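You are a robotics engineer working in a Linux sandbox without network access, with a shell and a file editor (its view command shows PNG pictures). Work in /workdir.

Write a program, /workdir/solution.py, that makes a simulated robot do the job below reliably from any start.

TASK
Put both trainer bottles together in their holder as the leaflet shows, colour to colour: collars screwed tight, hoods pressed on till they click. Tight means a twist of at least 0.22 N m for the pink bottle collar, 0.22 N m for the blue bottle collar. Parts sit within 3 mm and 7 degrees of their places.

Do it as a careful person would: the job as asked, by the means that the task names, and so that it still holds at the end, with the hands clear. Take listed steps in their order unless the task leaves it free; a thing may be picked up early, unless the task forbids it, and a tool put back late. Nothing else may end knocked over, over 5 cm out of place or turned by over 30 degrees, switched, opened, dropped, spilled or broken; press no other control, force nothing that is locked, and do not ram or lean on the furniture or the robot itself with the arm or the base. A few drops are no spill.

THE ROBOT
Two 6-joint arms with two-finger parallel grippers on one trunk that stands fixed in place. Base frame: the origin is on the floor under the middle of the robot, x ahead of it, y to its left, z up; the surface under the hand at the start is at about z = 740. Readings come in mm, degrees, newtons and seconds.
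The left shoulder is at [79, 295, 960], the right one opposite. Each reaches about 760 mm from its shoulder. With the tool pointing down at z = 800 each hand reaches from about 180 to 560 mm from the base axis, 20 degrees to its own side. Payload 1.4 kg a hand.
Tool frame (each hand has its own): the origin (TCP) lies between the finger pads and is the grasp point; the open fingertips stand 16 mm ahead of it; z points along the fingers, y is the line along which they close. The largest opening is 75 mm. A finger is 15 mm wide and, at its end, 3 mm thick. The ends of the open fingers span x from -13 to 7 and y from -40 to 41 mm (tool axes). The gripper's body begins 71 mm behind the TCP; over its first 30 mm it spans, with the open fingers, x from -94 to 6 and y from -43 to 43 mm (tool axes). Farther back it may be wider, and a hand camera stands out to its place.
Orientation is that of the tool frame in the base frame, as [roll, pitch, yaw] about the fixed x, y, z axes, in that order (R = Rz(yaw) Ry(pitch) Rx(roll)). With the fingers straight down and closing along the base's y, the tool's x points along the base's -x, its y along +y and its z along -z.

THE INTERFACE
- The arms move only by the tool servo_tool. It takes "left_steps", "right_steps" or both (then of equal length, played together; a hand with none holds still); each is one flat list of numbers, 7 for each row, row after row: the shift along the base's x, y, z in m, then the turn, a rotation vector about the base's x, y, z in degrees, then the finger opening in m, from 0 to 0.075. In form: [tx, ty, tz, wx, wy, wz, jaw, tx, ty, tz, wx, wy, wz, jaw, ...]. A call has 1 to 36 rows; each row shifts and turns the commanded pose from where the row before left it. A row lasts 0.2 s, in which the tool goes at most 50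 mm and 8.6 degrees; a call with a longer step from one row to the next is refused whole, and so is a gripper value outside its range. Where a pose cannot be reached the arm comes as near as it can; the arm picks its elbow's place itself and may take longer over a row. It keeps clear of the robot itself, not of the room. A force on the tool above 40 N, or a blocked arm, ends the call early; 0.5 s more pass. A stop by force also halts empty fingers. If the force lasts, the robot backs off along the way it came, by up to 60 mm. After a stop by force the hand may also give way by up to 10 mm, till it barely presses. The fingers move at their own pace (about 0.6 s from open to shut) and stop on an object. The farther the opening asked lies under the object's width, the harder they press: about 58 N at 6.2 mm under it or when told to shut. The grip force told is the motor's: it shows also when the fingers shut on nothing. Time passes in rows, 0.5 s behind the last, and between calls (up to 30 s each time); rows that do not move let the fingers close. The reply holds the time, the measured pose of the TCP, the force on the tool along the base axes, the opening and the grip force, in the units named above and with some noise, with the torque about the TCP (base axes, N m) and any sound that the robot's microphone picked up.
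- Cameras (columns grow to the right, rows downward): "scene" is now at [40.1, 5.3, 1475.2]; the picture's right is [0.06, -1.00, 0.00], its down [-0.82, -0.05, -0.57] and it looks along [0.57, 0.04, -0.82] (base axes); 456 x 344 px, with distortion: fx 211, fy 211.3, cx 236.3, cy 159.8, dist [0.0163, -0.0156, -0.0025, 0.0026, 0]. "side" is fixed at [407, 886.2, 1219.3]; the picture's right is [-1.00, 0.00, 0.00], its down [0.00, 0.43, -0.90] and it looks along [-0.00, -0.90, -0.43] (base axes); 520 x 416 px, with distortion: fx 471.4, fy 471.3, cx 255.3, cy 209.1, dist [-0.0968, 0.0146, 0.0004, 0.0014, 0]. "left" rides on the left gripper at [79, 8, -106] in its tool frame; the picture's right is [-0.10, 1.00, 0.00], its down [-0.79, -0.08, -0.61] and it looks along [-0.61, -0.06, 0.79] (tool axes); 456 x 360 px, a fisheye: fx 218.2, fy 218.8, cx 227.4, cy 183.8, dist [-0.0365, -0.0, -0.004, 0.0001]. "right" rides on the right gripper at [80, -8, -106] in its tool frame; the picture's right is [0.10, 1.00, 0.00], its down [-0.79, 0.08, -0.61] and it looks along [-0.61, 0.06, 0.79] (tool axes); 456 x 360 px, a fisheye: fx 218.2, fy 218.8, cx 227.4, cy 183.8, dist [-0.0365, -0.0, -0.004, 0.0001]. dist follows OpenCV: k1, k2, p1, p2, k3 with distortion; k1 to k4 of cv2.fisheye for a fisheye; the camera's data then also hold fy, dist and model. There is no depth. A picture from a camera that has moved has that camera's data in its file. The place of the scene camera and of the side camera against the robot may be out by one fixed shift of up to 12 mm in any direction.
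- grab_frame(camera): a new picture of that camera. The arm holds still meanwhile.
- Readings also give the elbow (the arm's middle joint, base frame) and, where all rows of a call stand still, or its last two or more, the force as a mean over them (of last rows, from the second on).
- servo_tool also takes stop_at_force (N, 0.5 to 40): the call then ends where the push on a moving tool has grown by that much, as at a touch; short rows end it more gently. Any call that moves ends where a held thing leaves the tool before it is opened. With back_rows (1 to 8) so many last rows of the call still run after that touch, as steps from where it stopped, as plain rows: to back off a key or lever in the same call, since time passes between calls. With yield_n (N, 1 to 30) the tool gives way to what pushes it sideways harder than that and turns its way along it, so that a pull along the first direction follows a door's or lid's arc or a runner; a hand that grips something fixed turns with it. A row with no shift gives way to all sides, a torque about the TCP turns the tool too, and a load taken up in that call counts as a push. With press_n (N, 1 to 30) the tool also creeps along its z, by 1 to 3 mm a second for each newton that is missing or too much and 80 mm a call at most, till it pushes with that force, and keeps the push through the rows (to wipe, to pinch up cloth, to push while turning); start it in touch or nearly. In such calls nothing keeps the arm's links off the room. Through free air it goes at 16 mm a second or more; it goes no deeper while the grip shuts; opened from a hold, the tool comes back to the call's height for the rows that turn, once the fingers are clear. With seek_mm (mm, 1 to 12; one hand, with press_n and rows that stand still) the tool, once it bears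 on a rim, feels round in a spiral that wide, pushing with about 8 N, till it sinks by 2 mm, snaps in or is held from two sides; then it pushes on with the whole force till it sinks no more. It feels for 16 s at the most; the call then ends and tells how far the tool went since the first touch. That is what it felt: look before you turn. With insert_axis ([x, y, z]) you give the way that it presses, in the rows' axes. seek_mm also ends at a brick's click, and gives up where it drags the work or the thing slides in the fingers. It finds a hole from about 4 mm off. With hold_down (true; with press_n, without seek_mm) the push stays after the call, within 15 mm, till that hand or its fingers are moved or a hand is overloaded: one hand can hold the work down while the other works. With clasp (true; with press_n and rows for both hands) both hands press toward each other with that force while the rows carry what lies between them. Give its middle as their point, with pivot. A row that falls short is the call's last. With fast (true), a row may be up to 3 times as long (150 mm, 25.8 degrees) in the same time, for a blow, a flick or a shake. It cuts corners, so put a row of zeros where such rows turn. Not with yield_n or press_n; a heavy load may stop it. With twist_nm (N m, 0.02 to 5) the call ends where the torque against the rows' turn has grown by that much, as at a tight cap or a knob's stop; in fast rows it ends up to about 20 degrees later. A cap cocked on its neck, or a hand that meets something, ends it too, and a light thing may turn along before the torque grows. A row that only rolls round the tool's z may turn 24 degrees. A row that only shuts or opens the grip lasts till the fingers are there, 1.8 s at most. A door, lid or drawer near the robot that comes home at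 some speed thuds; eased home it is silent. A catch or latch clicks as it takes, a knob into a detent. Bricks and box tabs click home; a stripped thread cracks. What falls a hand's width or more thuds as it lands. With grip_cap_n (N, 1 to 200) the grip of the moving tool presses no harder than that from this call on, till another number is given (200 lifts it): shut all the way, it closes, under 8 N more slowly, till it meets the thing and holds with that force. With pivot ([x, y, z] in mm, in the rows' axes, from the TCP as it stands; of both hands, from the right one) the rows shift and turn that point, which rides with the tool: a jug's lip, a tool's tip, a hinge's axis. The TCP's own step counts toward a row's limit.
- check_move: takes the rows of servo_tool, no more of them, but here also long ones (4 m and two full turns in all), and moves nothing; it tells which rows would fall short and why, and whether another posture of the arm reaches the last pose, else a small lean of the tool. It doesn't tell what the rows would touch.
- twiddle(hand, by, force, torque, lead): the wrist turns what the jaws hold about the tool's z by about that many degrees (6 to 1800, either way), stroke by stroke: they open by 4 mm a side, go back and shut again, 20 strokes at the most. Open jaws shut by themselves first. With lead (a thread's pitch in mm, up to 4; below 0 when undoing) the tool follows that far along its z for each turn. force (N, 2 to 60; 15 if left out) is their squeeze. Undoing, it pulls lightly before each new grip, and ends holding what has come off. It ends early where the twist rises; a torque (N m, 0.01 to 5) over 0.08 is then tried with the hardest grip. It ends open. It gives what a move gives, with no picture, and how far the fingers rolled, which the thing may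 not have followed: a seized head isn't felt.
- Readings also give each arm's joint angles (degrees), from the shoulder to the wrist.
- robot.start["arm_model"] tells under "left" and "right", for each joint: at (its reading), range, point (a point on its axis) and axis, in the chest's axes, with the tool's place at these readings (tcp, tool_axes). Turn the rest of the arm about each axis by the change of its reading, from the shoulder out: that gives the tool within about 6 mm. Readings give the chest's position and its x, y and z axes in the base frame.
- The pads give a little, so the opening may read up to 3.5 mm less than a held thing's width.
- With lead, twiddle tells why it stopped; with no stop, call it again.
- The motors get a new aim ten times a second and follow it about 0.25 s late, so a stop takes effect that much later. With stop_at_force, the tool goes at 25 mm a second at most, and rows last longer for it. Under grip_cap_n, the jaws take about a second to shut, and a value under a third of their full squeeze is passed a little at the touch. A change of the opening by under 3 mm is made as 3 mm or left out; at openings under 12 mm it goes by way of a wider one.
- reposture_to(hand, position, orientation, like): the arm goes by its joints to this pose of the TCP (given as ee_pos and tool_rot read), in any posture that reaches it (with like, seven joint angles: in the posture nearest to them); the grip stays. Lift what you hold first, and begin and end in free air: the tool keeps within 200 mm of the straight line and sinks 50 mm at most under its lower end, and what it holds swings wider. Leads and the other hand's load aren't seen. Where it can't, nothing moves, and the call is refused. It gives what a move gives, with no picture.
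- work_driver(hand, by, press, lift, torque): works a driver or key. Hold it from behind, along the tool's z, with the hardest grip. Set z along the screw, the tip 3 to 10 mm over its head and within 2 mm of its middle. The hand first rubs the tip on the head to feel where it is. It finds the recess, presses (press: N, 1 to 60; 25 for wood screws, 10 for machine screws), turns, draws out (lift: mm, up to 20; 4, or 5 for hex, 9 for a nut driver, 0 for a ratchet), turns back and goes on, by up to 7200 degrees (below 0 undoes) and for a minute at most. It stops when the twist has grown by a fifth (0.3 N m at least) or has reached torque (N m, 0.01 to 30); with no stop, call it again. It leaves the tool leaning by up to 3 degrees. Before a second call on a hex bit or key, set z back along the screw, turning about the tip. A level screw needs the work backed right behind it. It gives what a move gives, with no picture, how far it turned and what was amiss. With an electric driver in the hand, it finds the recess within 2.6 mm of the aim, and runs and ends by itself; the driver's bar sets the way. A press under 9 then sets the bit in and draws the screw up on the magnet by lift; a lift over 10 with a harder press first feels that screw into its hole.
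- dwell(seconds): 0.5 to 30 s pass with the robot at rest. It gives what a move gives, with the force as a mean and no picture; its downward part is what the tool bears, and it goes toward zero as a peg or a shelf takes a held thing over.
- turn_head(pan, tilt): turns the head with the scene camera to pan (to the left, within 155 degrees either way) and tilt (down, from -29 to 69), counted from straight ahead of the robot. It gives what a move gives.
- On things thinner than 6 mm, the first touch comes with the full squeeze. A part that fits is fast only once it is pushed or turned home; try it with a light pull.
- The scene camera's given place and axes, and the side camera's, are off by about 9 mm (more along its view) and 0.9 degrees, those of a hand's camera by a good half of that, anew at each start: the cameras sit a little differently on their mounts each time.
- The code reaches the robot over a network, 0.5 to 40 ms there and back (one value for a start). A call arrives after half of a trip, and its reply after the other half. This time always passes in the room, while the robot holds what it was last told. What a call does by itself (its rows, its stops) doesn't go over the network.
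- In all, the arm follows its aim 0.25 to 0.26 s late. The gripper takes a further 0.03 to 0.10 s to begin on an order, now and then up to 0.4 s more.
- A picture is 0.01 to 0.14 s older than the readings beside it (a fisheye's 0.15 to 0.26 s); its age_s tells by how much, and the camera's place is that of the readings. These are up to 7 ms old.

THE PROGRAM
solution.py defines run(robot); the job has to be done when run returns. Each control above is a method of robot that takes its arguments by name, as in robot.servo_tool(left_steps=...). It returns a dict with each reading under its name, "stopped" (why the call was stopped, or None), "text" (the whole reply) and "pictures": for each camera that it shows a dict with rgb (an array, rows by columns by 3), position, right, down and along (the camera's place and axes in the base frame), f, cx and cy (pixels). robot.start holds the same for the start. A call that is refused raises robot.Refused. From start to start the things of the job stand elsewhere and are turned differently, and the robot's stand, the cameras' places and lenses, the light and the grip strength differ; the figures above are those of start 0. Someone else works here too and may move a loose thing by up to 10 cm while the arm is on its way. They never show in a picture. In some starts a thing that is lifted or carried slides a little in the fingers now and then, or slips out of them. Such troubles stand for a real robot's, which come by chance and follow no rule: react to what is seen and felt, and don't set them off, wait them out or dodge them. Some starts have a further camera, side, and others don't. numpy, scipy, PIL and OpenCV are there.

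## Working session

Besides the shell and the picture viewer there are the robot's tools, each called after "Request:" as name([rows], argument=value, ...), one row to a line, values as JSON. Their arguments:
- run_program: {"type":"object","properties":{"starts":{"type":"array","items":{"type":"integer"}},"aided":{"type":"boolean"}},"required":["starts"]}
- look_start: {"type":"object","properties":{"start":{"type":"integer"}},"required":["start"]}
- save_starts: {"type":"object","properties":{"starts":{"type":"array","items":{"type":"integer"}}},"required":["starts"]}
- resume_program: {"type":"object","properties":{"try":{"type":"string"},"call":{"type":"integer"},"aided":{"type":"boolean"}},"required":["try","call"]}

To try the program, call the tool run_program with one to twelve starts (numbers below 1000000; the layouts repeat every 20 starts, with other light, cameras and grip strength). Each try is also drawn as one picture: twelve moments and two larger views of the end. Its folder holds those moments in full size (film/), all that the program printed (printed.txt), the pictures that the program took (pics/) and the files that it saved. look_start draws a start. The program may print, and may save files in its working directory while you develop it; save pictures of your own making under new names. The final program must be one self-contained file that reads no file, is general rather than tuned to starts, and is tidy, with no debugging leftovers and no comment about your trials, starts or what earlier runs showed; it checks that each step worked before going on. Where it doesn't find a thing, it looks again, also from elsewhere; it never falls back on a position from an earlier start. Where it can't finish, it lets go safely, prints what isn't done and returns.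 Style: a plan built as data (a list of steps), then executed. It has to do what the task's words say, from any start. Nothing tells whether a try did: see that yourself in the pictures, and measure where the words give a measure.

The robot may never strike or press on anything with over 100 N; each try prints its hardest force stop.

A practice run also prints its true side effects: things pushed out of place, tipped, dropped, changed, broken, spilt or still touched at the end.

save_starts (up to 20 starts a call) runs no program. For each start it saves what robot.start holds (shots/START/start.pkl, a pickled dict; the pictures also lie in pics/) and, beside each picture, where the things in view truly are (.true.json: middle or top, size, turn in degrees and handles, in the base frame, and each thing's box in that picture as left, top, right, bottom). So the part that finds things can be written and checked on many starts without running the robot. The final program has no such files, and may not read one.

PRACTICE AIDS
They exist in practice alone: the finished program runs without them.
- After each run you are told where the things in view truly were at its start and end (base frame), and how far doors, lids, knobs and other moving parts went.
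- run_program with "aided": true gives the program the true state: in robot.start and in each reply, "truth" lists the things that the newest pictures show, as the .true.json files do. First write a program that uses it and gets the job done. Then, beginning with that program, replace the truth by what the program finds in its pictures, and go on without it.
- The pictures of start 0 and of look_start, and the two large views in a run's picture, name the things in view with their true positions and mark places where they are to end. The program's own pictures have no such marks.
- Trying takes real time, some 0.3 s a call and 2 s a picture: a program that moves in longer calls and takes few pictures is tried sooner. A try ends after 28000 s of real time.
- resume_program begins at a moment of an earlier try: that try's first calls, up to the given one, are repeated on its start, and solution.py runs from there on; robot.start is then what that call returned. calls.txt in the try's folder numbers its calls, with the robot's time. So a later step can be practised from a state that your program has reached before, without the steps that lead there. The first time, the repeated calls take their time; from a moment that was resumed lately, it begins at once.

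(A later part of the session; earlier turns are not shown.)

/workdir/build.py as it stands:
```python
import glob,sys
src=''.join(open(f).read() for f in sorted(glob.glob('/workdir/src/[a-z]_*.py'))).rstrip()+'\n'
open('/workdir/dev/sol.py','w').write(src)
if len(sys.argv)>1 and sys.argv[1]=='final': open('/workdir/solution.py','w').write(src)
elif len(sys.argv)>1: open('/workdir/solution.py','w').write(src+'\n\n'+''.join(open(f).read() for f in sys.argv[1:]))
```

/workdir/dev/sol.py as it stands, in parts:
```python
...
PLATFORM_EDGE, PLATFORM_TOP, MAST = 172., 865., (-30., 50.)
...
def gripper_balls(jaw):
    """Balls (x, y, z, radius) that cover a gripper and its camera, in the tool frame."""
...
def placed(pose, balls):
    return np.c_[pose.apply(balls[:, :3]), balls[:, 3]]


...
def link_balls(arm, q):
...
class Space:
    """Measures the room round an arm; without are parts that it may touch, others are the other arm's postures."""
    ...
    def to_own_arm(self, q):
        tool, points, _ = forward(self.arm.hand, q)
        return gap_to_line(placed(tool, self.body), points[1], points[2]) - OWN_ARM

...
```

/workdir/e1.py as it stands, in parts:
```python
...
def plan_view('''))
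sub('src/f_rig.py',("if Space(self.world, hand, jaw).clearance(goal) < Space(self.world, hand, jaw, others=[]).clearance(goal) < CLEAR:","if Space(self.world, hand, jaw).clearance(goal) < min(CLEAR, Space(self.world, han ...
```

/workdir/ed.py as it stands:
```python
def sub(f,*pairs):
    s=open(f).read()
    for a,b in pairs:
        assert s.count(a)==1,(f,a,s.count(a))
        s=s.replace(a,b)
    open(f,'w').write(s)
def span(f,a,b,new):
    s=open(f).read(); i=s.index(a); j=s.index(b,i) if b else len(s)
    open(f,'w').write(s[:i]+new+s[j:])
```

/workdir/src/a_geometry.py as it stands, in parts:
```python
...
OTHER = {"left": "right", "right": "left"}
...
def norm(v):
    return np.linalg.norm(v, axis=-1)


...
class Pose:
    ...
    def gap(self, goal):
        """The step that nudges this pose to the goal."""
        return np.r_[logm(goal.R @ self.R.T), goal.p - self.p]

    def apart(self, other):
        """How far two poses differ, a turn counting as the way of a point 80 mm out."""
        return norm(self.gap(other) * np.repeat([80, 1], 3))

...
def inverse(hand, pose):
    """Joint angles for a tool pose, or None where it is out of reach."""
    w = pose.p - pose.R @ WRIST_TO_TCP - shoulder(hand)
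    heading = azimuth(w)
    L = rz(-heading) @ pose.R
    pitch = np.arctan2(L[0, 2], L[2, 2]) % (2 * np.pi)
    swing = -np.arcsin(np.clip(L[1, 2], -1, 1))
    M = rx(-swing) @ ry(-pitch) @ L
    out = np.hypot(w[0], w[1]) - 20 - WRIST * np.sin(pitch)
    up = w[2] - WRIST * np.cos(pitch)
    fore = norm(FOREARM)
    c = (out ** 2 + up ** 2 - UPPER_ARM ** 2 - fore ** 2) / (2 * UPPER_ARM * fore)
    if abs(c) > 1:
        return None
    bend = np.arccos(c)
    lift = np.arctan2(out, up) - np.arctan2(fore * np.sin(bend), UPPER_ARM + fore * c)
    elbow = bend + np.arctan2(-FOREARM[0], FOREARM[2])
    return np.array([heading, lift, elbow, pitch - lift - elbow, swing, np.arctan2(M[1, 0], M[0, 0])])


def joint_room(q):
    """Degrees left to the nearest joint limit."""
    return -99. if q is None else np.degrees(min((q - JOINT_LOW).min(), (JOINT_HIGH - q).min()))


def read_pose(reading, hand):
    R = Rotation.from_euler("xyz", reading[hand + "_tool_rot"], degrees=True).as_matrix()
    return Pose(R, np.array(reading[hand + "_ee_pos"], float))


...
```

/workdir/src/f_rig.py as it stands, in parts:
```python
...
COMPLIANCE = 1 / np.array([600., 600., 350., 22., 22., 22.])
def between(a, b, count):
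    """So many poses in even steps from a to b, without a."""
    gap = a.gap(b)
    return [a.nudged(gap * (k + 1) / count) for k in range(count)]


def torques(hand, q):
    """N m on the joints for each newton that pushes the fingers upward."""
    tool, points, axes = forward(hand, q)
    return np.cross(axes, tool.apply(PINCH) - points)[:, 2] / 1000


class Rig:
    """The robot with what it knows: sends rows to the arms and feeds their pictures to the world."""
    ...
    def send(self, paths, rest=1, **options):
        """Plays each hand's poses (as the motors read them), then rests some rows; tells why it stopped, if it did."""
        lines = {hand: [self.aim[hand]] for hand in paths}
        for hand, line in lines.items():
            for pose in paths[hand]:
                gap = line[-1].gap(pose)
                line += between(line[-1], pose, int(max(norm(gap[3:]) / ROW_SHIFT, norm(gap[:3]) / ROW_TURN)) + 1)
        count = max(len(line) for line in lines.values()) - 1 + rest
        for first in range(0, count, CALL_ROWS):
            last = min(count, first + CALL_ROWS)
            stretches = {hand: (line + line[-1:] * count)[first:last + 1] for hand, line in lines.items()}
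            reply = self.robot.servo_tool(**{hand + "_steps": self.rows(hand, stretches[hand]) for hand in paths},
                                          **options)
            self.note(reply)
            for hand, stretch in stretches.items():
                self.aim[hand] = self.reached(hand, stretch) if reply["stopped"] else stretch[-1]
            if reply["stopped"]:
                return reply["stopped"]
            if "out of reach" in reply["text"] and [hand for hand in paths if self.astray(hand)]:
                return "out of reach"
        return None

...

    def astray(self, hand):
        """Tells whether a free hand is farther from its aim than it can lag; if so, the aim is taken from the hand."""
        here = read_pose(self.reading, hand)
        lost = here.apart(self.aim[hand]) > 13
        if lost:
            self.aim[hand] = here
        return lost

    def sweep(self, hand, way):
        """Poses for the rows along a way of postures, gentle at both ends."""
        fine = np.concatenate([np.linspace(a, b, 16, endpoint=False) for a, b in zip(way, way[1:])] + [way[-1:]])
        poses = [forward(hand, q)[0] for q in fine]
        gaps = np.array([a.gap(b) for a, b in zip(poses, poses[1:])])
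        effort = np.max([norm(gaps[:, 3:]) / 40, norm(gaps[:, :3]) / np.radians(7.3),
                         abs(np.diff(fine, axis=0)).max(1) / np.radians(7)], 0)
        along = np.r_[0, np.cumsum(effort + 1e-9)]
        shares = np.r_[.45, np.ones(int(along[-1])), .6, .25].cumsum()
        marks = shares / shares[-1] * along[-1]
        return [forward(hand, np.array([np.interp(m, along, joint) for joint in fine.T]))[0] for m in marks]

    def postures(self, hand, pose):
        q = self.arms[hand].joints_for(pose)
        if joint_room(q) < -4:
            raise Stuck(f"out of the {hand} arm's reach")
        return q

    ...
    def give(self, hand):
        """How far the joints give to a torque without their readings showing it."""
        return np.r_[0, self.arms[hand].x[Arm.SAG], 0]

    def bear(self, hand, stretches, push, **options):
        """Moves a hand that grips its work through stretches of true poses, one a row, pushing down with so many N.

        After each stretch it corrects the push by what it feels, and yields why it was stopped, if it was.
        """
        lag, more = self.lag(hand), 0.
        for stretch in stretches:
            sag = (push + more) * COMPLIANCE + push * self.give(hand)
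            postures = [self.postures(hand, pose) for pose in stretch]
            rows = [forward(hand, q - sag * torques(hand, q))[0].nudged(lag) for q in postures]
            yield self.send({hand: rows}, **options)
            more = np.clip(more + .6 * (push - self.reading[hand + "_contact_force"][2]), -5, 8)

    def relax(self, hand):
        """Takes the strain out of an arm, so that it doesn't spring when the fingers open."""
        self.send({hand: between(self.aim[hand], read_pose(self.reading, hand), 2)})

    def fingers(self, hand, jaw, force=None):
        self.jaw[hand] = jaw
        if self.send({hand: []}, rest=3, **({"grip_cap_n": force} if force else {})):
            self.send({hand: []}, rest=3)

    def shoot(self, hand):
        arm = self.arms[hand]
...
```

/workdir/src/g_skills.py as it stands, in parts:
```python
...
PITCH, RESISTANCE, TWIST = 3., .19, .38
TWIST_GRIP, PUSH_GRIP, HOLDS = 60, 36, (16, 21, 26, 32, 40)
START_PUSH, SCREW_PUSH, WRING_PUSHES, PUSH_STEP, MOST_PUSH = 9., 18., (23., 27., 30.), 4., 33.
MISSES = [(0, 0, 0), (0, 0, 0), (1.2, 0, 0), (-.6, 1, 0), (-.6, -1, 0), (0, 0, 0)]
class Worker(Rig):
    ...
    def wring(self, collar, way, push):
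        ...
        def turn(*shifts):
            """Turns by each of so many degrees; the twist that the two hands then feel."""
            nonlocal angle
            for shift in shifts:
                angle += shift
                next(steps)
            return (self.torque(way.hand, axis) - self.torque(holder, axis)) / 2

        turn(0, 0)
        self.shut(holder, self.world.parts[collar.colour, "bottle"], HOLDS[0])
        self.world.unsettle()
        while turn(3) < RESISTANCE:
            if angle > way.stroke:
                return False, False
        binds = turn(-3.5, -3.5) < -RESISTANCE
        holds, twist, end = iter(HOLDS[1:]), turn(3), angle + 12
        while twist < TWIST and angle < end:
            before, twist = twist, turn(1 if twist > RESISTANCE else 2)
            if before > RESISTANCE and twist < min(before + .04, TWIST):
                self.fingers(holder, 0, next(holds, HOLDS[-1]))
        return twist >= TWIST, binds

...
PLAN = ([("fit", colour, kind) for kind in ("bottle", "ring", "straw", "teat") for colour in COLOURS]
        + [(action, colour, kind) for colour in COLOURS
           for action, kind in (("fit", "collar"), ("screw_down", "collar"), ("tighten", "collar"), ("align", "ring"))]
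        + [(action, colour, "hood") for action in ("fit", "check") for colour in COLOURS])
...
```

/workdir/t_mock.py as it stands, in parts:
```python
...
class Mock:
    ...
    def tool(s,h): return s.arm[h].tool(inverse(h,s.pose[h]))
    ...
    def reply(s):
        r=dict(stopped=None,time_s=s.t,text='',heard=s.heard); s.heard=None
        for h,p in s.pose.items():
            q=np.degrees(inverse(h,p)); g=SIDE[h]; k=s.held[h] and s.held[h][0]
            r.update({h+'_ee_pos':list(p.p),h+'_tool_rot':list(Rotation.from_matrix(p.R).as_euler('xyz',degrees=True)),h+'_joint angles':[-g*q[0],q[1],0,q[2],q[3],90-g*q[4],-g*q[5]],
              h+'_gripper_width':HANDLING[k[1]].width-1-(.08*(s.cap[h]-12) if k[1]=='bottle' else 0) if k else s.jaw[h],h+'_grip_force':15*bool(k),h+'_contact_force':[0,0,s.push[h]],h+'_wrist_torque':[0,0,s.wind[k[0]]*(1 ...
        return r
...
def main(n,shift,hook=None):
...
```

```bash
cd /workdir; cat ed.py; cp src/g_skills.py /tmp/g_skills_022.py; python3 - <<'E'
from ed import *
import inspect
f='src/f_rig.py'; s=open(f).read()
old=s[s.index('            if "out of reach" in reply["text"] and [hand'):s.index('        return None\n\n    def rows')]
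new='''            for hand in paths:
                if f"{hand} hand out of reach" in reply["text"] and "short by 0.0 mm" in reply["text"]:
                    self.aim[hand] = Pose(read_pose(reply, hand).R, self.aim[hand].p)
            if "out of reach" in reply["text"] and [hand for hand in paths if self.astray(hand)]:
                return "out of reach"
'''
s=s.replace(old,new)
open(f,'w').write(s)
E
grep -n "def apart" -A4 src/a_geometry.py; grep -n "def joint_room" -B3 -A6 src/*.py; sed -n 140,365p src/e_planner.py
```

```text
def sub(f,*pairs):
    s=open(f).read()
    for a,b in pairs:
        assert s.count(a)==1,(f,a,s.count(a))
        s=s.replace(a,b)
    open(f,'w').write(s)
def span(f,a,b,new):
    s=open(f).read(); i=s.index(a); j=s.index(b,i) if b else len(s)
    open(f,'w').write(s[:i]+new+s[j:])
120:    def apart(self, other):
121-        """How far two poses differ, a turn counting as the way of a point 80 mm out."""
122-        return norm(self.gap(other) * np.repeat([80, 1], 3))
123-
124-    @property
src/a_geometry.py-172-    return np.array([heading, lift, elbow, pitch - lift - elbow, swing, np.arctan2(M[1, 0], M[0, 0])])
src/a_geometry.py-173-
src/a_geometry.py-174-
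src/a_geometry.py:175:def joint_room(q):
src/a_geometry.py-176-    """Degrees left to the nearest joint limit."""
src/a_geometry.py-177-    return -99. if q is None else np.degrees(min((q - JOINT_LOW).min(), (JOINT_HIGH - q).min()))
src/a_geometry.py-178-
src/a_geometry.py-179-
src/a_geometry.py-180-def read_pose(reading, hand):
src/a_geometry.py-181-    R = Rotation.from_euler("xyz", reading[hand + "_tool_rot"], degrees=True).as_matrix()
        tool = self.arm.tool(q)
        hand, links = placed(tool, self.body), link_balls(self.arm, q)
        x, y, z, r = np.r_[hand, links[-2:]].T
        gaps = [min((z - r - TABLE - TRAY - np.clip(r, 0, TRAY_RIM)).min(), self.to_rims(hand)) + CLEAR / 2,
                (np.maximum(x - PLATFORM_EDGE, z - PLATFORM_TOP) - r).min() - 8,
                (np.maximum(.82 * (self.back - x) + .57 * (z - TABLE), z - 1020) - r).min() + CLEAR,
                (np.hypot(x - MAST[0], y) - r).min() - MAST[1],
                (links[-2, :3] - shoulder(self.arm.hand)) @ rz(q[0])[:, 0] - NEAREST_WRIST,
                self.to_own_arm(q)]
        hand = np.concatenate([hand] + [placed(tool, balls) for balls in self.load])
        return min(*gaps, self.to_things(hand), gap(np.r_[hand, links + [0, 0, 0, LINK_MARGIN]], self.other) - 10)

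    def comfort(self, poses):
        """Over 0 where the arm can take all the poses, up to 1 where it has plenty of room in each."""
        postures = [self.arm.joints_for(pose) for pose in poses]
        room = min(joint_room(q) for q in postures)
        if room < 2:
            return -1.
        elbow = min(q[2] for q in postures) - JOINT_LOW[2]
        return min((room - 2) / 14, (elbow / EASY_ELBOW) ** 2, (min(map(self.clearance, postures)) - 3) / CLEAR, 1)

    def route(self, goal):
        """Postures on a free way to the goal: grows a tree of free stretches from each end till the two meet."""
        start, rng = self.arm.q, np.random.default_rng(0)
        ends = [(q, self.clearance(q) - 2) for q in (start, goal)]

        def length(way):
            return sum(np.degrees(norm((b - a) * JOINT_SWEEP)) for a, b in zip(way, way[1:]))

        def clear(q):
            return self.clearance(q) >= min(CLEAR, *(room + .5 * length([q, end]) for end, room in ends))

        def free(a, b):
            steps = np.linspace(0, 1, int(length([a, b]) / 2) + 3)[1:-1]
            return all(clear(a + t * (b - a)) for t in rng.permutation(steps))

        def detours(q):
            tool, outward = self.arm.tool(q), rz(q[0])[:, 0]
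            for up, back in ((35, 0), (70, 0), (70, 60), (120, 40)):
                yield self.arm.joints_for(tool.moved(up * UP - back * outward))
            yield np.r_[q[0], rest_posture(self.arm.hand)[1:]]
            while True:
                yield q + np.radians(rng.normal([0, -8, 0, -5, 0, 0], [14, 14, 18, 20, 18, 25]) * rng.uniform(.3, 1.6))

        def tidy(way):
            for i, j in itertools.combinations(range(len(way)), 2):
                if j > i + 1 and free(way[i], way[j]):
                    return tidy(way[:i + 1] + way[j:])
            return way

        if free(start, goal):
            return [start, goal]
        trees = [[start]], [[goal]]
        for vias in itertools.islice(zip(detours(start), detours(goal)), 250):
            for via in vias:
                if joint_room(via) > 2 and clear(via):
                    joined = [next((branch for branch in sorted(tree, key=lambda b: length(b + [via]))[:4]
                                    if free(branch[-1], via)), None) for tree in trees]
                    if all(joined):
                        return tidy(joined[0] + [via] + joined[1][::-1])
                    for tree, branch in zip(trees, joined):
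                        tree += [branch + [via]] if branch else []
        raise Stuck(f"no free way for the {self.arm.hand} arm")


def rest_posture(hand):
    return np.radians(REST_POSTURE * [SIDE[hand], 1, 1, 1, 1, 1])


def bearing(hand, point):
    """Degrees from straight ahead to the point, as seen from the arm's shoulder."""
    return np.degrees(azimuth(point - shoulder(hand)))


def heading(tool):
    """Degrees from straight ahead to the side of a tool that is away from its camera."""
    return np.degrees(np.arctan2(-tool.R[0, 1], tool.R[1, 1]))


def upright(point, degrees=0.):
    return Pose(rz(np.radians(degrees)), point)


def levelled(pose):
    return Pose(rz(pose.yaw), pose.p) if pose.lean < 15 else pose


def opening(part):
    return HANDLING[part.kind].width + 17


def grip_on(kind, yaw, tilt):
    """The tool's pose in the frame of a part that it grips."""
    R = pointing(yaw, tilt)
    return Pose(R, UP * HANDLING[kind].grasp - R @ PINCH)


def ease(space, tool, rises):
    """How well a pose of the tool, and those above it, suit the arm."""
    turn = abs(wrap(heading(tool) - bearing(space.arm.hand, tool.p), 360))
    comfort = space.comfort([tool.moved(UP * rise) for rise in rises]) if turn < 125 else -1
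    return np.sqrt(comfort) - (turn / 200) ** 2 if comfort > .07 else -np.inf


@dataclass
class Way:
    """How a hand works at a seat: its pose in the part's frame, the part's turn, and how much farther that can go."""
    merit: float
    hand: str
    grip: Pose
    spin: float
    stroke: int

    def tool(self, foot, turned=0.):
        return upright(foot, self.spin - turned) @ self.grip


def plan_put(world, hand, part, grip):
    """The best way to have a part at its seat with a given grip; a collar needs room for a stroke."""
    how, seat = HANDLING[part.kind], world.seat(part)
    below = [p for p in world.stack(part.colour) if p.kind != "ring" or part.kind == "collar"]
    space = Space(world, hand, opening(part), without=[part, *below], others=[], loaded=False)
    spins = bearing(hand, seat.p) - heading(grip) + np.arange(120, -121, -10.)
    if part.kind == "ring":
        spins = np.degrees(seat.yaw) + np.array([0, 180])
    merits = [ease(space, upright(seat.p, spin) @ grip, (0, 25, how.clear + 20)) for spin in spins]
    ways = []
    for k, (merit, spin) in enumerate(zip(merits, spins)):
        stroke = 10 * len(list(itertools.takewhile(np.isfinite, merits[k + 1:k + 16]))) * (part.kind == "collar")
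        if part.kind == "collar":
            merit = merit / 2 + stroke / 110 if stroke >= 30 else -np.inf
        ways.append(Way(merit, hand, grip, spin, stroke))
    return max(ways, key=lambda way: way.merit)


def plan_strokes(world, collar):
    """The best way for either hand to turn a collar in long strokes; of equal ones, the more upright."""
    ways = [(plan_put(world, hand, collar, grip_on("collar", 0, tilt)), tilt) for tilt in TILTS for hand in SIDE]
    way, _ = max(ways, key=lambda option: option[0].merit - option[1] / 220)
    if way.merit == -np.inf:
        raise Stuck(f"no way to get at the {collar}")
    return way


def lift_of(world, part):
    """How far a part has to rise to be free."""
    how = HANDLING[part.kind]
    return 10 + (max(how.lift, how.clear + 10) if norm((part.pose.p - world.seat(part).p)[:2]) < 20 else how.lift)


def plan_take(world, part, tried):
    """The hand, tilt and grip that suit the part's place and its seat best, rather not a hand and tilt tried before."""
    start, options = levelled(part.pose), []
    below = [p for p in world.known() if p.fitted and norm((p.pose.p - start.p)[:2]) < 20]
    rises = (0, 25, lift_of(world, part))
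    for hand in sorted(SIDE, key=lambda hand: -SIDE[hand] * start.p[1]):
        space = Space(world, hand, opening(part), without=[part, *below], others=[])
        for tilt in TILTS:
            liking = -(abs(tilt - (0 if part.kind == "collar" else 15)) / 60) ** 1.5 - .3 * tried.count((hand, tilt))
            if part.kind == "ring":
                choices = [([side + skewed], (skewed / 100) ** 2) for side in (0, 180) for skewed in range(-50, 51, 10)]
            else:
                choices = [(range(-180, 180, 10), 0)]
            for yaws, cost in choices:
                merit, yaw = max((ease(space, start @ grip_on(part.kind, yaw, tilt), rises), yaw) for yaw in yaws)
                if merit > -np.inf:
                    grip = grip_on(part.kind, yaw, tilt)
                    options.append((merit + liking - cost + plan_put(world, hand, part, grip).merit, (hand, tilt, grip)))
        merit, best = max(options, key=lambda option: option[0], default=(-np.inf, None))
        if merit > 1.2 + .8 * (part.kind == "collar"):
            break
    if merit == -np.inf:
        raise Stuck(f"no way to carry the {part}")
    return best


def plan_tightening(world, collar):
    """The ways for one hand to hold the bottle, with a handle between its fingers, and the other to turn the collar."""
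    feet, options = (world.parts[collar.colour, "bottle"].pose.p, world.seat(collar).p), []
    body = gripper_balls(62)

    def reachable(space, foot, grip, way_in):
        found = {}
        for spin in range(175, -180, -5):
            tool = upright(foot, spin) @ grip
            comfort = space.comfort([tool, tool.moved(way_in(tool))])
            if comfort > 0:
                found[spin] = comfort, arm_balls(space.arm, space.arm.joints_for(tool), body)
        return found

    for hands in OTHER.items():
        holding, turning = (Space(world, hand, opening(collar), world.stack(collar.colour), []) for hand in hands)
        grips = [grip_on("collar", 0, tilt) for tilt in (0, 15, 30, 40, 48, 55, 62)]
        strokes = [(grip, reachable(turning, feet[1], grip, lambda tool: 40 * UP)) for grip in grips]
        for tilt, lower in SIDE_GRIPS:
            hold = grip_on("bottle", 0, tilt)
            hold = hold.moved(SIDE_DEPTH * unit(hold.R[:, 2] * [1, 1, 0]) - lower * UP)
            holds = reachable(holding, feet[0], hold, lambda tool: -SIDE_APPROACH * tool.R[:, 2])
            for (spin, (comfort, held)), (grip, turned) in itertools.product(holds.items(), strokes):
                merits = {k: min(comfort, other, (gap(held, balls) - 6) / 20) for k, (other, balls) in turned.items()}
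                for first in merits:
                    merit = min(merits.get(first - k, 0) for k in range(0, SHORT_STROKE + 1, 5))
                    if merit > 0:
                        options.append((Way(merit, hands[0], hold, spin, 0), Way(merit, hands[1], grip, first, SHORT_STROKE)))
    if not options:
        raise Stuck(f"no room for both hands at the {collar}")
    return max(options, key=lambda ways: ways[0].merit)


def plan_view(world, hand, point, across, others, without):
    """A posture from which the hand's camera sees a point from near and low, at right angles to a heading if given."""
    arm, space, options = world.arms[hand], Space(world, hand, OPEN, without=(), others=others), []
    sight, back_to_tool = Space(world, hand, OPEN, without=without, others=[]), arm.mount().p
    for heading, dip, distance, aside in itertools.product(range(-180, 180, 12), (20, 30, 42, 55), (220, 250, 280, 320, 370), (0, -25, 25)):
        square = 1 if across is None else abs(np.sin(np.radians(heading - across)))
        options.append((square * np.cos(np.radians(dip)) * (210 / distance) ** .7 - abs(aside) / 400, heading, dip, distance, aside))
    for _, heading, dip, distance, aside in sorted(options, reverse=True):
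        ray, R = rz(np.radians(heading)) @ ry(np.radians(dip))[:, 0], pointing(heading + aside, 56 - dip)
        q = arm.joints_for(Pose(R, point - distance * ray - R @ back_to_tool))
        if joint_room(q) > 5 and space.clearance(q) > CLEAR:
            line = np.c_[point - np.linspace(45, distance, 12)[:, None] * ray, np.full(12, 12.)]
            if sight.to_things(line) > 0:
                return q
    return None
```

```bash
cd /workdir; python3 - <<'E'
from ed import *
span('src/f_rig.py','            for hand in paths:\n                if f"{hand} hand out of reach"','        return None\n\n    def rows','''            if "out of reach" in reply["text"] and [hand for hand in paths if self.astray(hand, reply["text"])]:
                return "out of reach"
''')
span('src/f_rig.py','    def astray(self, hand):','    def sweep(','''    def astray(self, hand, text=""):
        """Tells whether a free hand is farther from its aim than it can lag; if so, the aim is taken from the hand.

        Where the text says that only its turn fell short, the robot has given up that turn and kept the position.
        """
        here, aim = read_pose(self.reading, hand), self.aim[hand]
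        if f"{hand} hand out of reach" in text and "short by 0.0 mm" in text and norm(here.p - aim.p) < 25:
            self.aim[hand] = Pose(here.R, aim.p)
            return False
        lost = here.apart(aim) > 13
        if lost:
            self.aim[hand] = here
        return lost

''')
span('src/f_rig.py','    def relax(self, hand):','    def fingers(','''    def relax(self, hand):
        """Takes the strain out of an arm, so that it doesn't spring when the fingers open."""
        for _ in range(3):
            here = read_pose(self.reading, hand)
            strain = here.apart(self.aim[hand])
            self.send({hand: between(self.aim[hand], here, 2)})
            if strain < 25:
                break

''')
sub('src/f_rig.py',('one a row, pushing down with so many N.','one a row, and pushes down (N, at most).'))
sub('src/g_skills.py',("9., 18., (23., 27., 30.), 4., 33.","9., 18., (27., 30.), 4., 33."),
 ("binds = turn(-3.5, -3.5) < -RESISTANCE\n","binds = turn(-3.5, -3.5) < -RESISTANCE or turn(-3) < -RESISTANCE\n"),
 ("holds, twist, end = iter(HOLDS[1:]), turn(3), angle + 12","holds, twist, end = iter(HOLDS[1:]), turn(3), angle + 15"))
E
python3 build.py; cat > t_push.py <<'E'
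"""Room for the commanded postures under a push, in every layout."""
import sys,os; sys.path.insert(0,'/workdir'); n=int(sys.argv[1]); sh=[float(v) for v in sys.argv[2:4]] or [0,0]; sys.argv=['x']
import t_mock as M
from t_mock import *
res={}
def bear(self,hand,stretches,push,**o):
    for st in stretches:
        if push>12:
            for pose in st:
                q=self.postures(hand,pose); qc=q-((push+8)*COMPLIANCE+push*self.give(hand))*torques(hand,q); sp=Space(self.world,hand,53,others=[],loaded=False)
                def plat(q):
                    x,y,z,r=np.r_[placed(sp.arm.tool(q),sp.body),link_balls(sp.arm,q)[-2:]].T; return (np.maximum(x-PLATFORM_EDGE,z-PLATFORM_TOP)-r).min()
                o_=sp.arm.tool(qc); other=self.arms[OTHER[hand]]
                g=gap(np.r_[placed(o_,sp.body),link_balls(sp.arm,qc)],np.r_[placed(other.tool(),gripper_balls(53)),link_balls(other,other.q)])
                k=(getattr(self,'col',''),push); v=np.array([joint_room(qc),plat(qc),sp.to_own_arm(qc),g]); res[k]=np.minimum(res.get(k,v),v)
        yield next(orig(self,hand,[st],min(push,9),**o))
orig=S.Rig.bear; S.Rig.bear=bear
for nm in ('screw_down','tighten'):
    def w(f):
        def g(s,p): s.col=p.colour; return f(s,p)
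        return g
    setattr(S.Worker,nm,w(getattr(S.Worker,nm)))
S.PLAN[:]=[p for p in S.PLAN if p[2]!='hood' and p[0]!='align']
import io,contextlib
b=io.StringIO()
with contextlib.redirect_stdout(b): M.main(n,sh)
print(n,' | '.join(f'{k[0]} {k[1]:.0f}: '+' '.join(f'{x:4.0f}' for x in v) for k,v in res.items()),[l for l in b.getvalue().split('\n') if ':' in l and 'calls' not in l])
E
export OMP_NUM_THREADS=1 OPENBLAS_NUM_THREADS=1; echo "room platform ownarm otherarm"; seq 0 19 | xargs -P2 -I{} python3 t_push.py {} | sort -n
```

```text
room platform ownarm otherarm
Still running in the background as job /tmp/bash_jobs.1000/c2430704870a (pid 2045).
```

```bash
cat /tmp/bash_jobs.1000/c2430704870a/stdout | tail -22; cat /tmp/bash_jobs.1000/c2430704870a/stderr | tail; cd /workdir; grep -n "JOINT_LOW\b.*=\|JOINT_HIGH.*=" src/a_geometry.py
```

```text
room platform ownarm otherarm
0 pink 18:   20  150  183   71 | pink 27:   48  199  243   52 ['tighten pink collar: the fingers did not get the pink bottle', 'tighten pink collar: the fingers did not get the pink bottle', 'tighten pink collar: the fingers did not get the pink bottle', 'tighten pink collar: the fingers did not get the pink bottle', 'tighten pink collar: the fingers did not get the pink bottle', 'Not done: tighten pink collar, fit blue collar, screw down blue collar, tighten blue collar']
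1 pink 18:   10   93  151   42 | pink 27:   43  139  226   29 | blue 18:   44  111  226   49 | blue 27:   43  214  226   30 []
2 pink 18:   29  162  208  295 | pink 27:   73  158  264  344 ['tighten pink collar: the fingers did not get the pink bottle', 'tighten pink collar: the fingers did not get the pink bottle', 'tighten pink collar: the fingers did not get the pink bottle', 'tighten pink collar: the fingers did not get the pink bottle', 'tighten pink collar: the fingers did not get the pink bottle', 'Not done: tighten pink collar, fit blue collar, screw down blue collar, tighten blue collar']
3 pink 18:   10   72  145   44 | pink 27:   57   95  233   37 | blue 18:   39  103  221   70 | blue 27:   58  164  233   41 []
4 pink 18:    6   11  123   37 | pink 27:    5   37  196   -3 | blue 18:   10   71  160   48 | blue 27:   36   31  123   55 []
5 pink 18:   28  113  203   31 | pink 27:   52  177  235   30 | blue 18:   27  166  203   35 | blue 27:   38  130  246   25 ['tighten blue collar: the fingers did not get the blue bottle', 'tighten blue collar: the fingers did not get the blue bottle', 'tighten blue collar: the fingers did not get the blue bottle', 'tighten blue collar: the fingers did not get the blue bottle', 'tighten blue collar: the fingers did not get the blue bottle', "Held up: ('unreachable row', 'left', None)", 'Not done: tighten blue collar']
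6 pink 18:   23  151  201   53 | pink 27:   43  244  229   35 ['tighten pink collar: the fingers did not get the pink bottle', 'tighten pink collar: the fingers did not get the pink bottle', 'tighten pink collar: the fingers did not get the pink bottle', 'tighten pink collar: the fingers did not get the pink bottle', 'tighten pink collar: the fingers did not get the pink bottle', 'Not done: tighten pink collar, fit blue collar, screw down blue collar, tighten blue collar']
7 pink 18:   10   83  166   45 | pink 27:   50   98  184   37 | blue 18:    6   21  124   42 | blue 27:   40   -1  142   43 []
8 pink 18:   42  136  225   41 | pink 27:   54  221  257   49 ["tighten pink collar: ('unscrews', np.float64(-0.8988443006668986))", "tighten pink collar: ('unscrews', np.float64(-0.6977692684277491))", "tighten pink collar: ('unscrews', np.float64(-0.5100889164535305))", "tighten pink collar: ('unscrews', np.float64(-0.8986253906945227))", "tighten pink collar: ('unscrews', np.float64(-0.6972991380266697))", 'Not done: tighten pink collar, fit blue collar, screw down blue collar, tighten blue collar']
9 pink 18:   10  142  166   42 | pink 27:   43  109  184   41 | blue 18:   23  191  201   61 ['tighten blue collar: no room for both hands at the blue collar', 'tighten blue collar: no room for both hands at the blue collar', 'tighten blue collar: no room for both hands at the blue collar', 'tighten blue collar: no room for both hands at the blue collar', 'tighten blue collar: no room for both hands at the blue collar', 'Not done: tighten blue collar']
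10 pink 18:   10  104  157   42 | pink 27:   72  103  239   61 ['tighten pink collar: the fingers did not get the pink bottle', 'tighten pink collar: the fingers did not get the pink bottle', 'tighten pink collar: the fingers did not get the pink bottle', 'tighten pink collar: the fingers did not get the pink bottle', 'tighten pink collar: the fingers did not get the pink bottle', 'Not done: tighten pink collar, fit blue collar, screw down blue collar, tighten blue collar']
11 pink 18:    5   82  135   60 | pink 27:   62    2  216   54 ['tighten pink collar: the fingers did not get the pink bottle', 'tighten pink collar: the fingers did not get the pink bottle', 'tighten pink collar: the fingers did not get the pink bottle', 'tighten pink collar: the fingers did not get the pink bottle', 'tighten pink collar: the fingers did not get the pink bottle', 'Not done: tighten pink collar, fit blue collar, screw down blue collar, tighten blue collar']
12 pink 18:   32  138  239   90 | pink 27:   36  245  226   26 | blue 18:   10   95  156   42 | blue 27:   49  133  233   32 []
13 pink 18:   10  119  163   42 | pink 27:   44  157  228   30 | blue 18:    6   34  107   92 | blue 27:   59   33  216   40 []
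14 pink 18:   10   50  159   63 | pink 27:   34   -8  115   57 | blue 18:   22  111  186   60 | blue 27:   49  156  242   34 []
15 pink 18:   26  114  204   36 | pink 27:   46  198  230   29 | blue 18:   10   70  163   45 | blue 27:   40   47  143   42 []
16 pink 18:   10  125  166   44 | pink 27:   48  100  173   45 | blue 18:   36  185  217   40 | blue 27:   35  254  236   37 []
17 pink 18:   15   30  142   46 | pink 27:   35    6  121   42 | blue 18:   10   82  159   47 | blue 27:   39   68  142   39 []
18 pink 18:   23  140  196   63 | pink 27:   73  118  264  284 ['tighten pink collar: the fingers did not get the pink bottle', 'tighten pink collar: the fingers did not get the pink bottle', 'tighten pink collar: the fingers did not get the pink bottle', 'tighten pink collar: the fingers did not get the pink bottle', 'tighten pink collar: the fingers did not get the pink bottle', 'Not done: tighten pink collar, fit blue collar, screw down blue collar, tighten blue collar']
19 pink 18:    7   32  100   44 | pink 27:   59   23  212   41 | blue 18:   10   70  162   43 | blue 27:   46   60  164   44 ['tighten blue collar: the fingers did not get the blue bottle', 'tighten blue collar: the fingers did not get the blue bottle', 'tighten blue collar: the fingers did not get the blue bottle', 'tighten blue collar: the fingers did not get the blue bottle']
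24:JOINT_LOW = np.radians([-148, -88, 25, -88, -88, -118])
25:JOINT_HIGH = np.radians([148, 118, 175, 88, 88, 118])
```

```bash
cd /workdir; cat t_two.py | head -40; cat /tmp/t_side.py | head -40; sed -n 110,125p src/b_arm.py; sed -n 14,30p src/a_geometry.py; sed -n 128,173p src/a_geometry.py
```

```text
from t_calls import *
d,a,b=sys.argv[1],int(sys.argv[2]),int(sys.argv[3])
T=None
for n,name,kw,e in calls(d):
    if a<=n<=b:
        if name=='servo_tool':
            o=''
            for h in SIDE:
                P=read_pose(e,h); mv=''
                if h+'_steps' in kw: R=np.reshape(kw[h+'_steps'],(-1,7)); mv=f"{len(R)}x d{R[:,:3].sum(0)*1000} r{R[:,5].sum():.0f}"
                if mv or e[h+'_grip_force']>2: o+=f" | {h[0]} {mv} {P.p} h{heading(P):.1f} F{e[h+'_contact_force']} T{e[h+'_wrist_torque']} w{e[h+'_gripper_width']} g{e[h+'_grip_force']}"
            print(n,o,(e['stopped'] or '')[:40],e.get('heard') or '')
        elif len(sys.argv)>4 and e.get('truth'):
            print(n,'   truth',[(t['name'].split()[-1],t['centre'],t['yaw'],t['tilt']) for t in e['truth'] if sys.argv[4] in t['name']])
import sys; sys.path.insert(0,'/workdir'); n=int(sys.argv[1]); sys.argv=['x']
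import t_mock as M; from t_mock import *
S.Rig.give=lambda s,h: np.zeros(6)
def hook(m):
    f=m.servo_tool
    def g(**kw):
        m.side=0; r=f(**kw)
        if m.side>2.5: print(m.calls,'side',m.side,{h:round(float(v),1) for h,v in m.push.items()},[k for k in kw if 'steps' not in k],[v[0] for v in m.held.values() if v])
        return r
    m.servo_tool=g
M.main(n,[0,0],hook)
        J = np.zeros((6, self.SIZE))
        J[:, self.OFFSET] = turns(axes, points + self.x[self.FOOT])
        J[:, self.SAG] = J[:, 1:5] * self.gravity(q)
        J[:, self.FOOT] = shifts(np.eye(3))
        J[:, self.TILT] = turns(np.eye(3)[:2], shoulder(self.hand))
        tool = self.tool(q)
        J[:, self.REST] = np.c_[turns(np.eye(3), tool.p), shifts(np.eye(3))]
        K = J.copy()
        K[:, self.MOUNT] = np.c_[turns(tool.R.T, tool.apply(self.mount().p)), shifts(tool.R.T)]
        return J, K

    def finger_edges(self, jaw, mount):
        """Pixels on the fingers' outline in the hand's own camera, and their outward normals."""
        zo, zi = np.linspace(13, -48, 40), np.linspace(13, -40, 24)
        pixels, normals = [], []
        for side in (1, -1):
from scipy.spatial.transform import Rotation

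cv2.setNumThreads(1)

# ---------------------------------------------------------------- geometry and kinematics

UP = np.array([0., 0., 1.])
TABLE = 740.
SIDE = {"left": 1, "right": -1}
OTHER = {"left": "right", "right": "left"}
JOINT_LOW = np.radians([-148, -88, 25, -88, -88, -118])
JOINT_HIGH = np.radians([148, 118, 175, 88, 88, 118])
WRIST_TO_TCP = np.array([44, 0, 166.3])
UPPER_ARM, FOREARM, WRIST = 264., np.array([-60., 0., 245.]), 74.
OPEN = 75.


    @property
    def lean(self):
        """Degrees between the z axis and the vertical."""
        return np.degrees(np.arccos(np.clip(self.R[2, 2], -1, 1)))


def pointing(yaw, tilt):
    """Tool axes with the fingers tilted from straight down toward a heading, both in degrees."""
    return rz(np.radians(yaw)) @ ry(np.radians(180 - tilt))


def shoulder(hand):
    return np.array([60., 300. * SIDE[hand], 960.])


def forward(hand, q):
    """The tool's pose, and a point and the direction of each joint's axis."""
    R = rz(q[0])
    points, axes = [shoulder(hand), shoulder(hand) + 20 * R[:, 0]], [UP] + [R[:, 1]] * 3
    for angle, link in zip(q[1:4], (UPPER_ARM * UP, FOREARM, WRIST * UP)):
        R = R @ ry(angle)
        points.append(points[-1] + R @ link)
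    R1 = R @ rx(q[4]) @ rz(q[5])
    return (Pose(R1, points[-1] + R1 @ WRIST_TO_TCP), np.array(points + points[-1:]),
            np.array(axes + [R[:, 0], R1[:, 2]]))


def inverse(hand, pose):
    """Joint angles for a tool pose, or None where it is out of reach."""
    w = pose.p - pose.R @ WRIST_TO_TCP - shoulder(hand)
    heading = azimuth(w)
    L = rz(-heading) @ pose.R
    pitch = np.arctan2(L[0, 2], L[2, 2]) % (2 * np.pi)
    swing = -np.arcsin(np.clip(L[1, 2], -1, 1))
    M = rx(-swing) @ ry(-pitch) @ L
    out = np.hypot(w[0], w[1]) - 20 - WRIST * np.sin(pitch)
    up = w[2] - WRIST * np.cos(pitch)
    fore = norm(FOREARM)
    c = (out ** 2 + up ** 2 - UPPER_ARM ** 2 - fore ** 2) / (2 * UPPER_ARM * fore)
    if abs(c) > 1:
        return None
    bend = np.arccos(c)
    lift = np.arctan2(out, up) - np.arctan2(fore * np.sin(bend), UPPER_ARM + fore * c)
    elbow = bend + np.arctan2(-FOREARM[0], FOREARM[2])
    return np.array([heading, lift, elbow, pitch - lift - elbow, swing, np.arctan2(M[1, 0], M[0, 0])])
```

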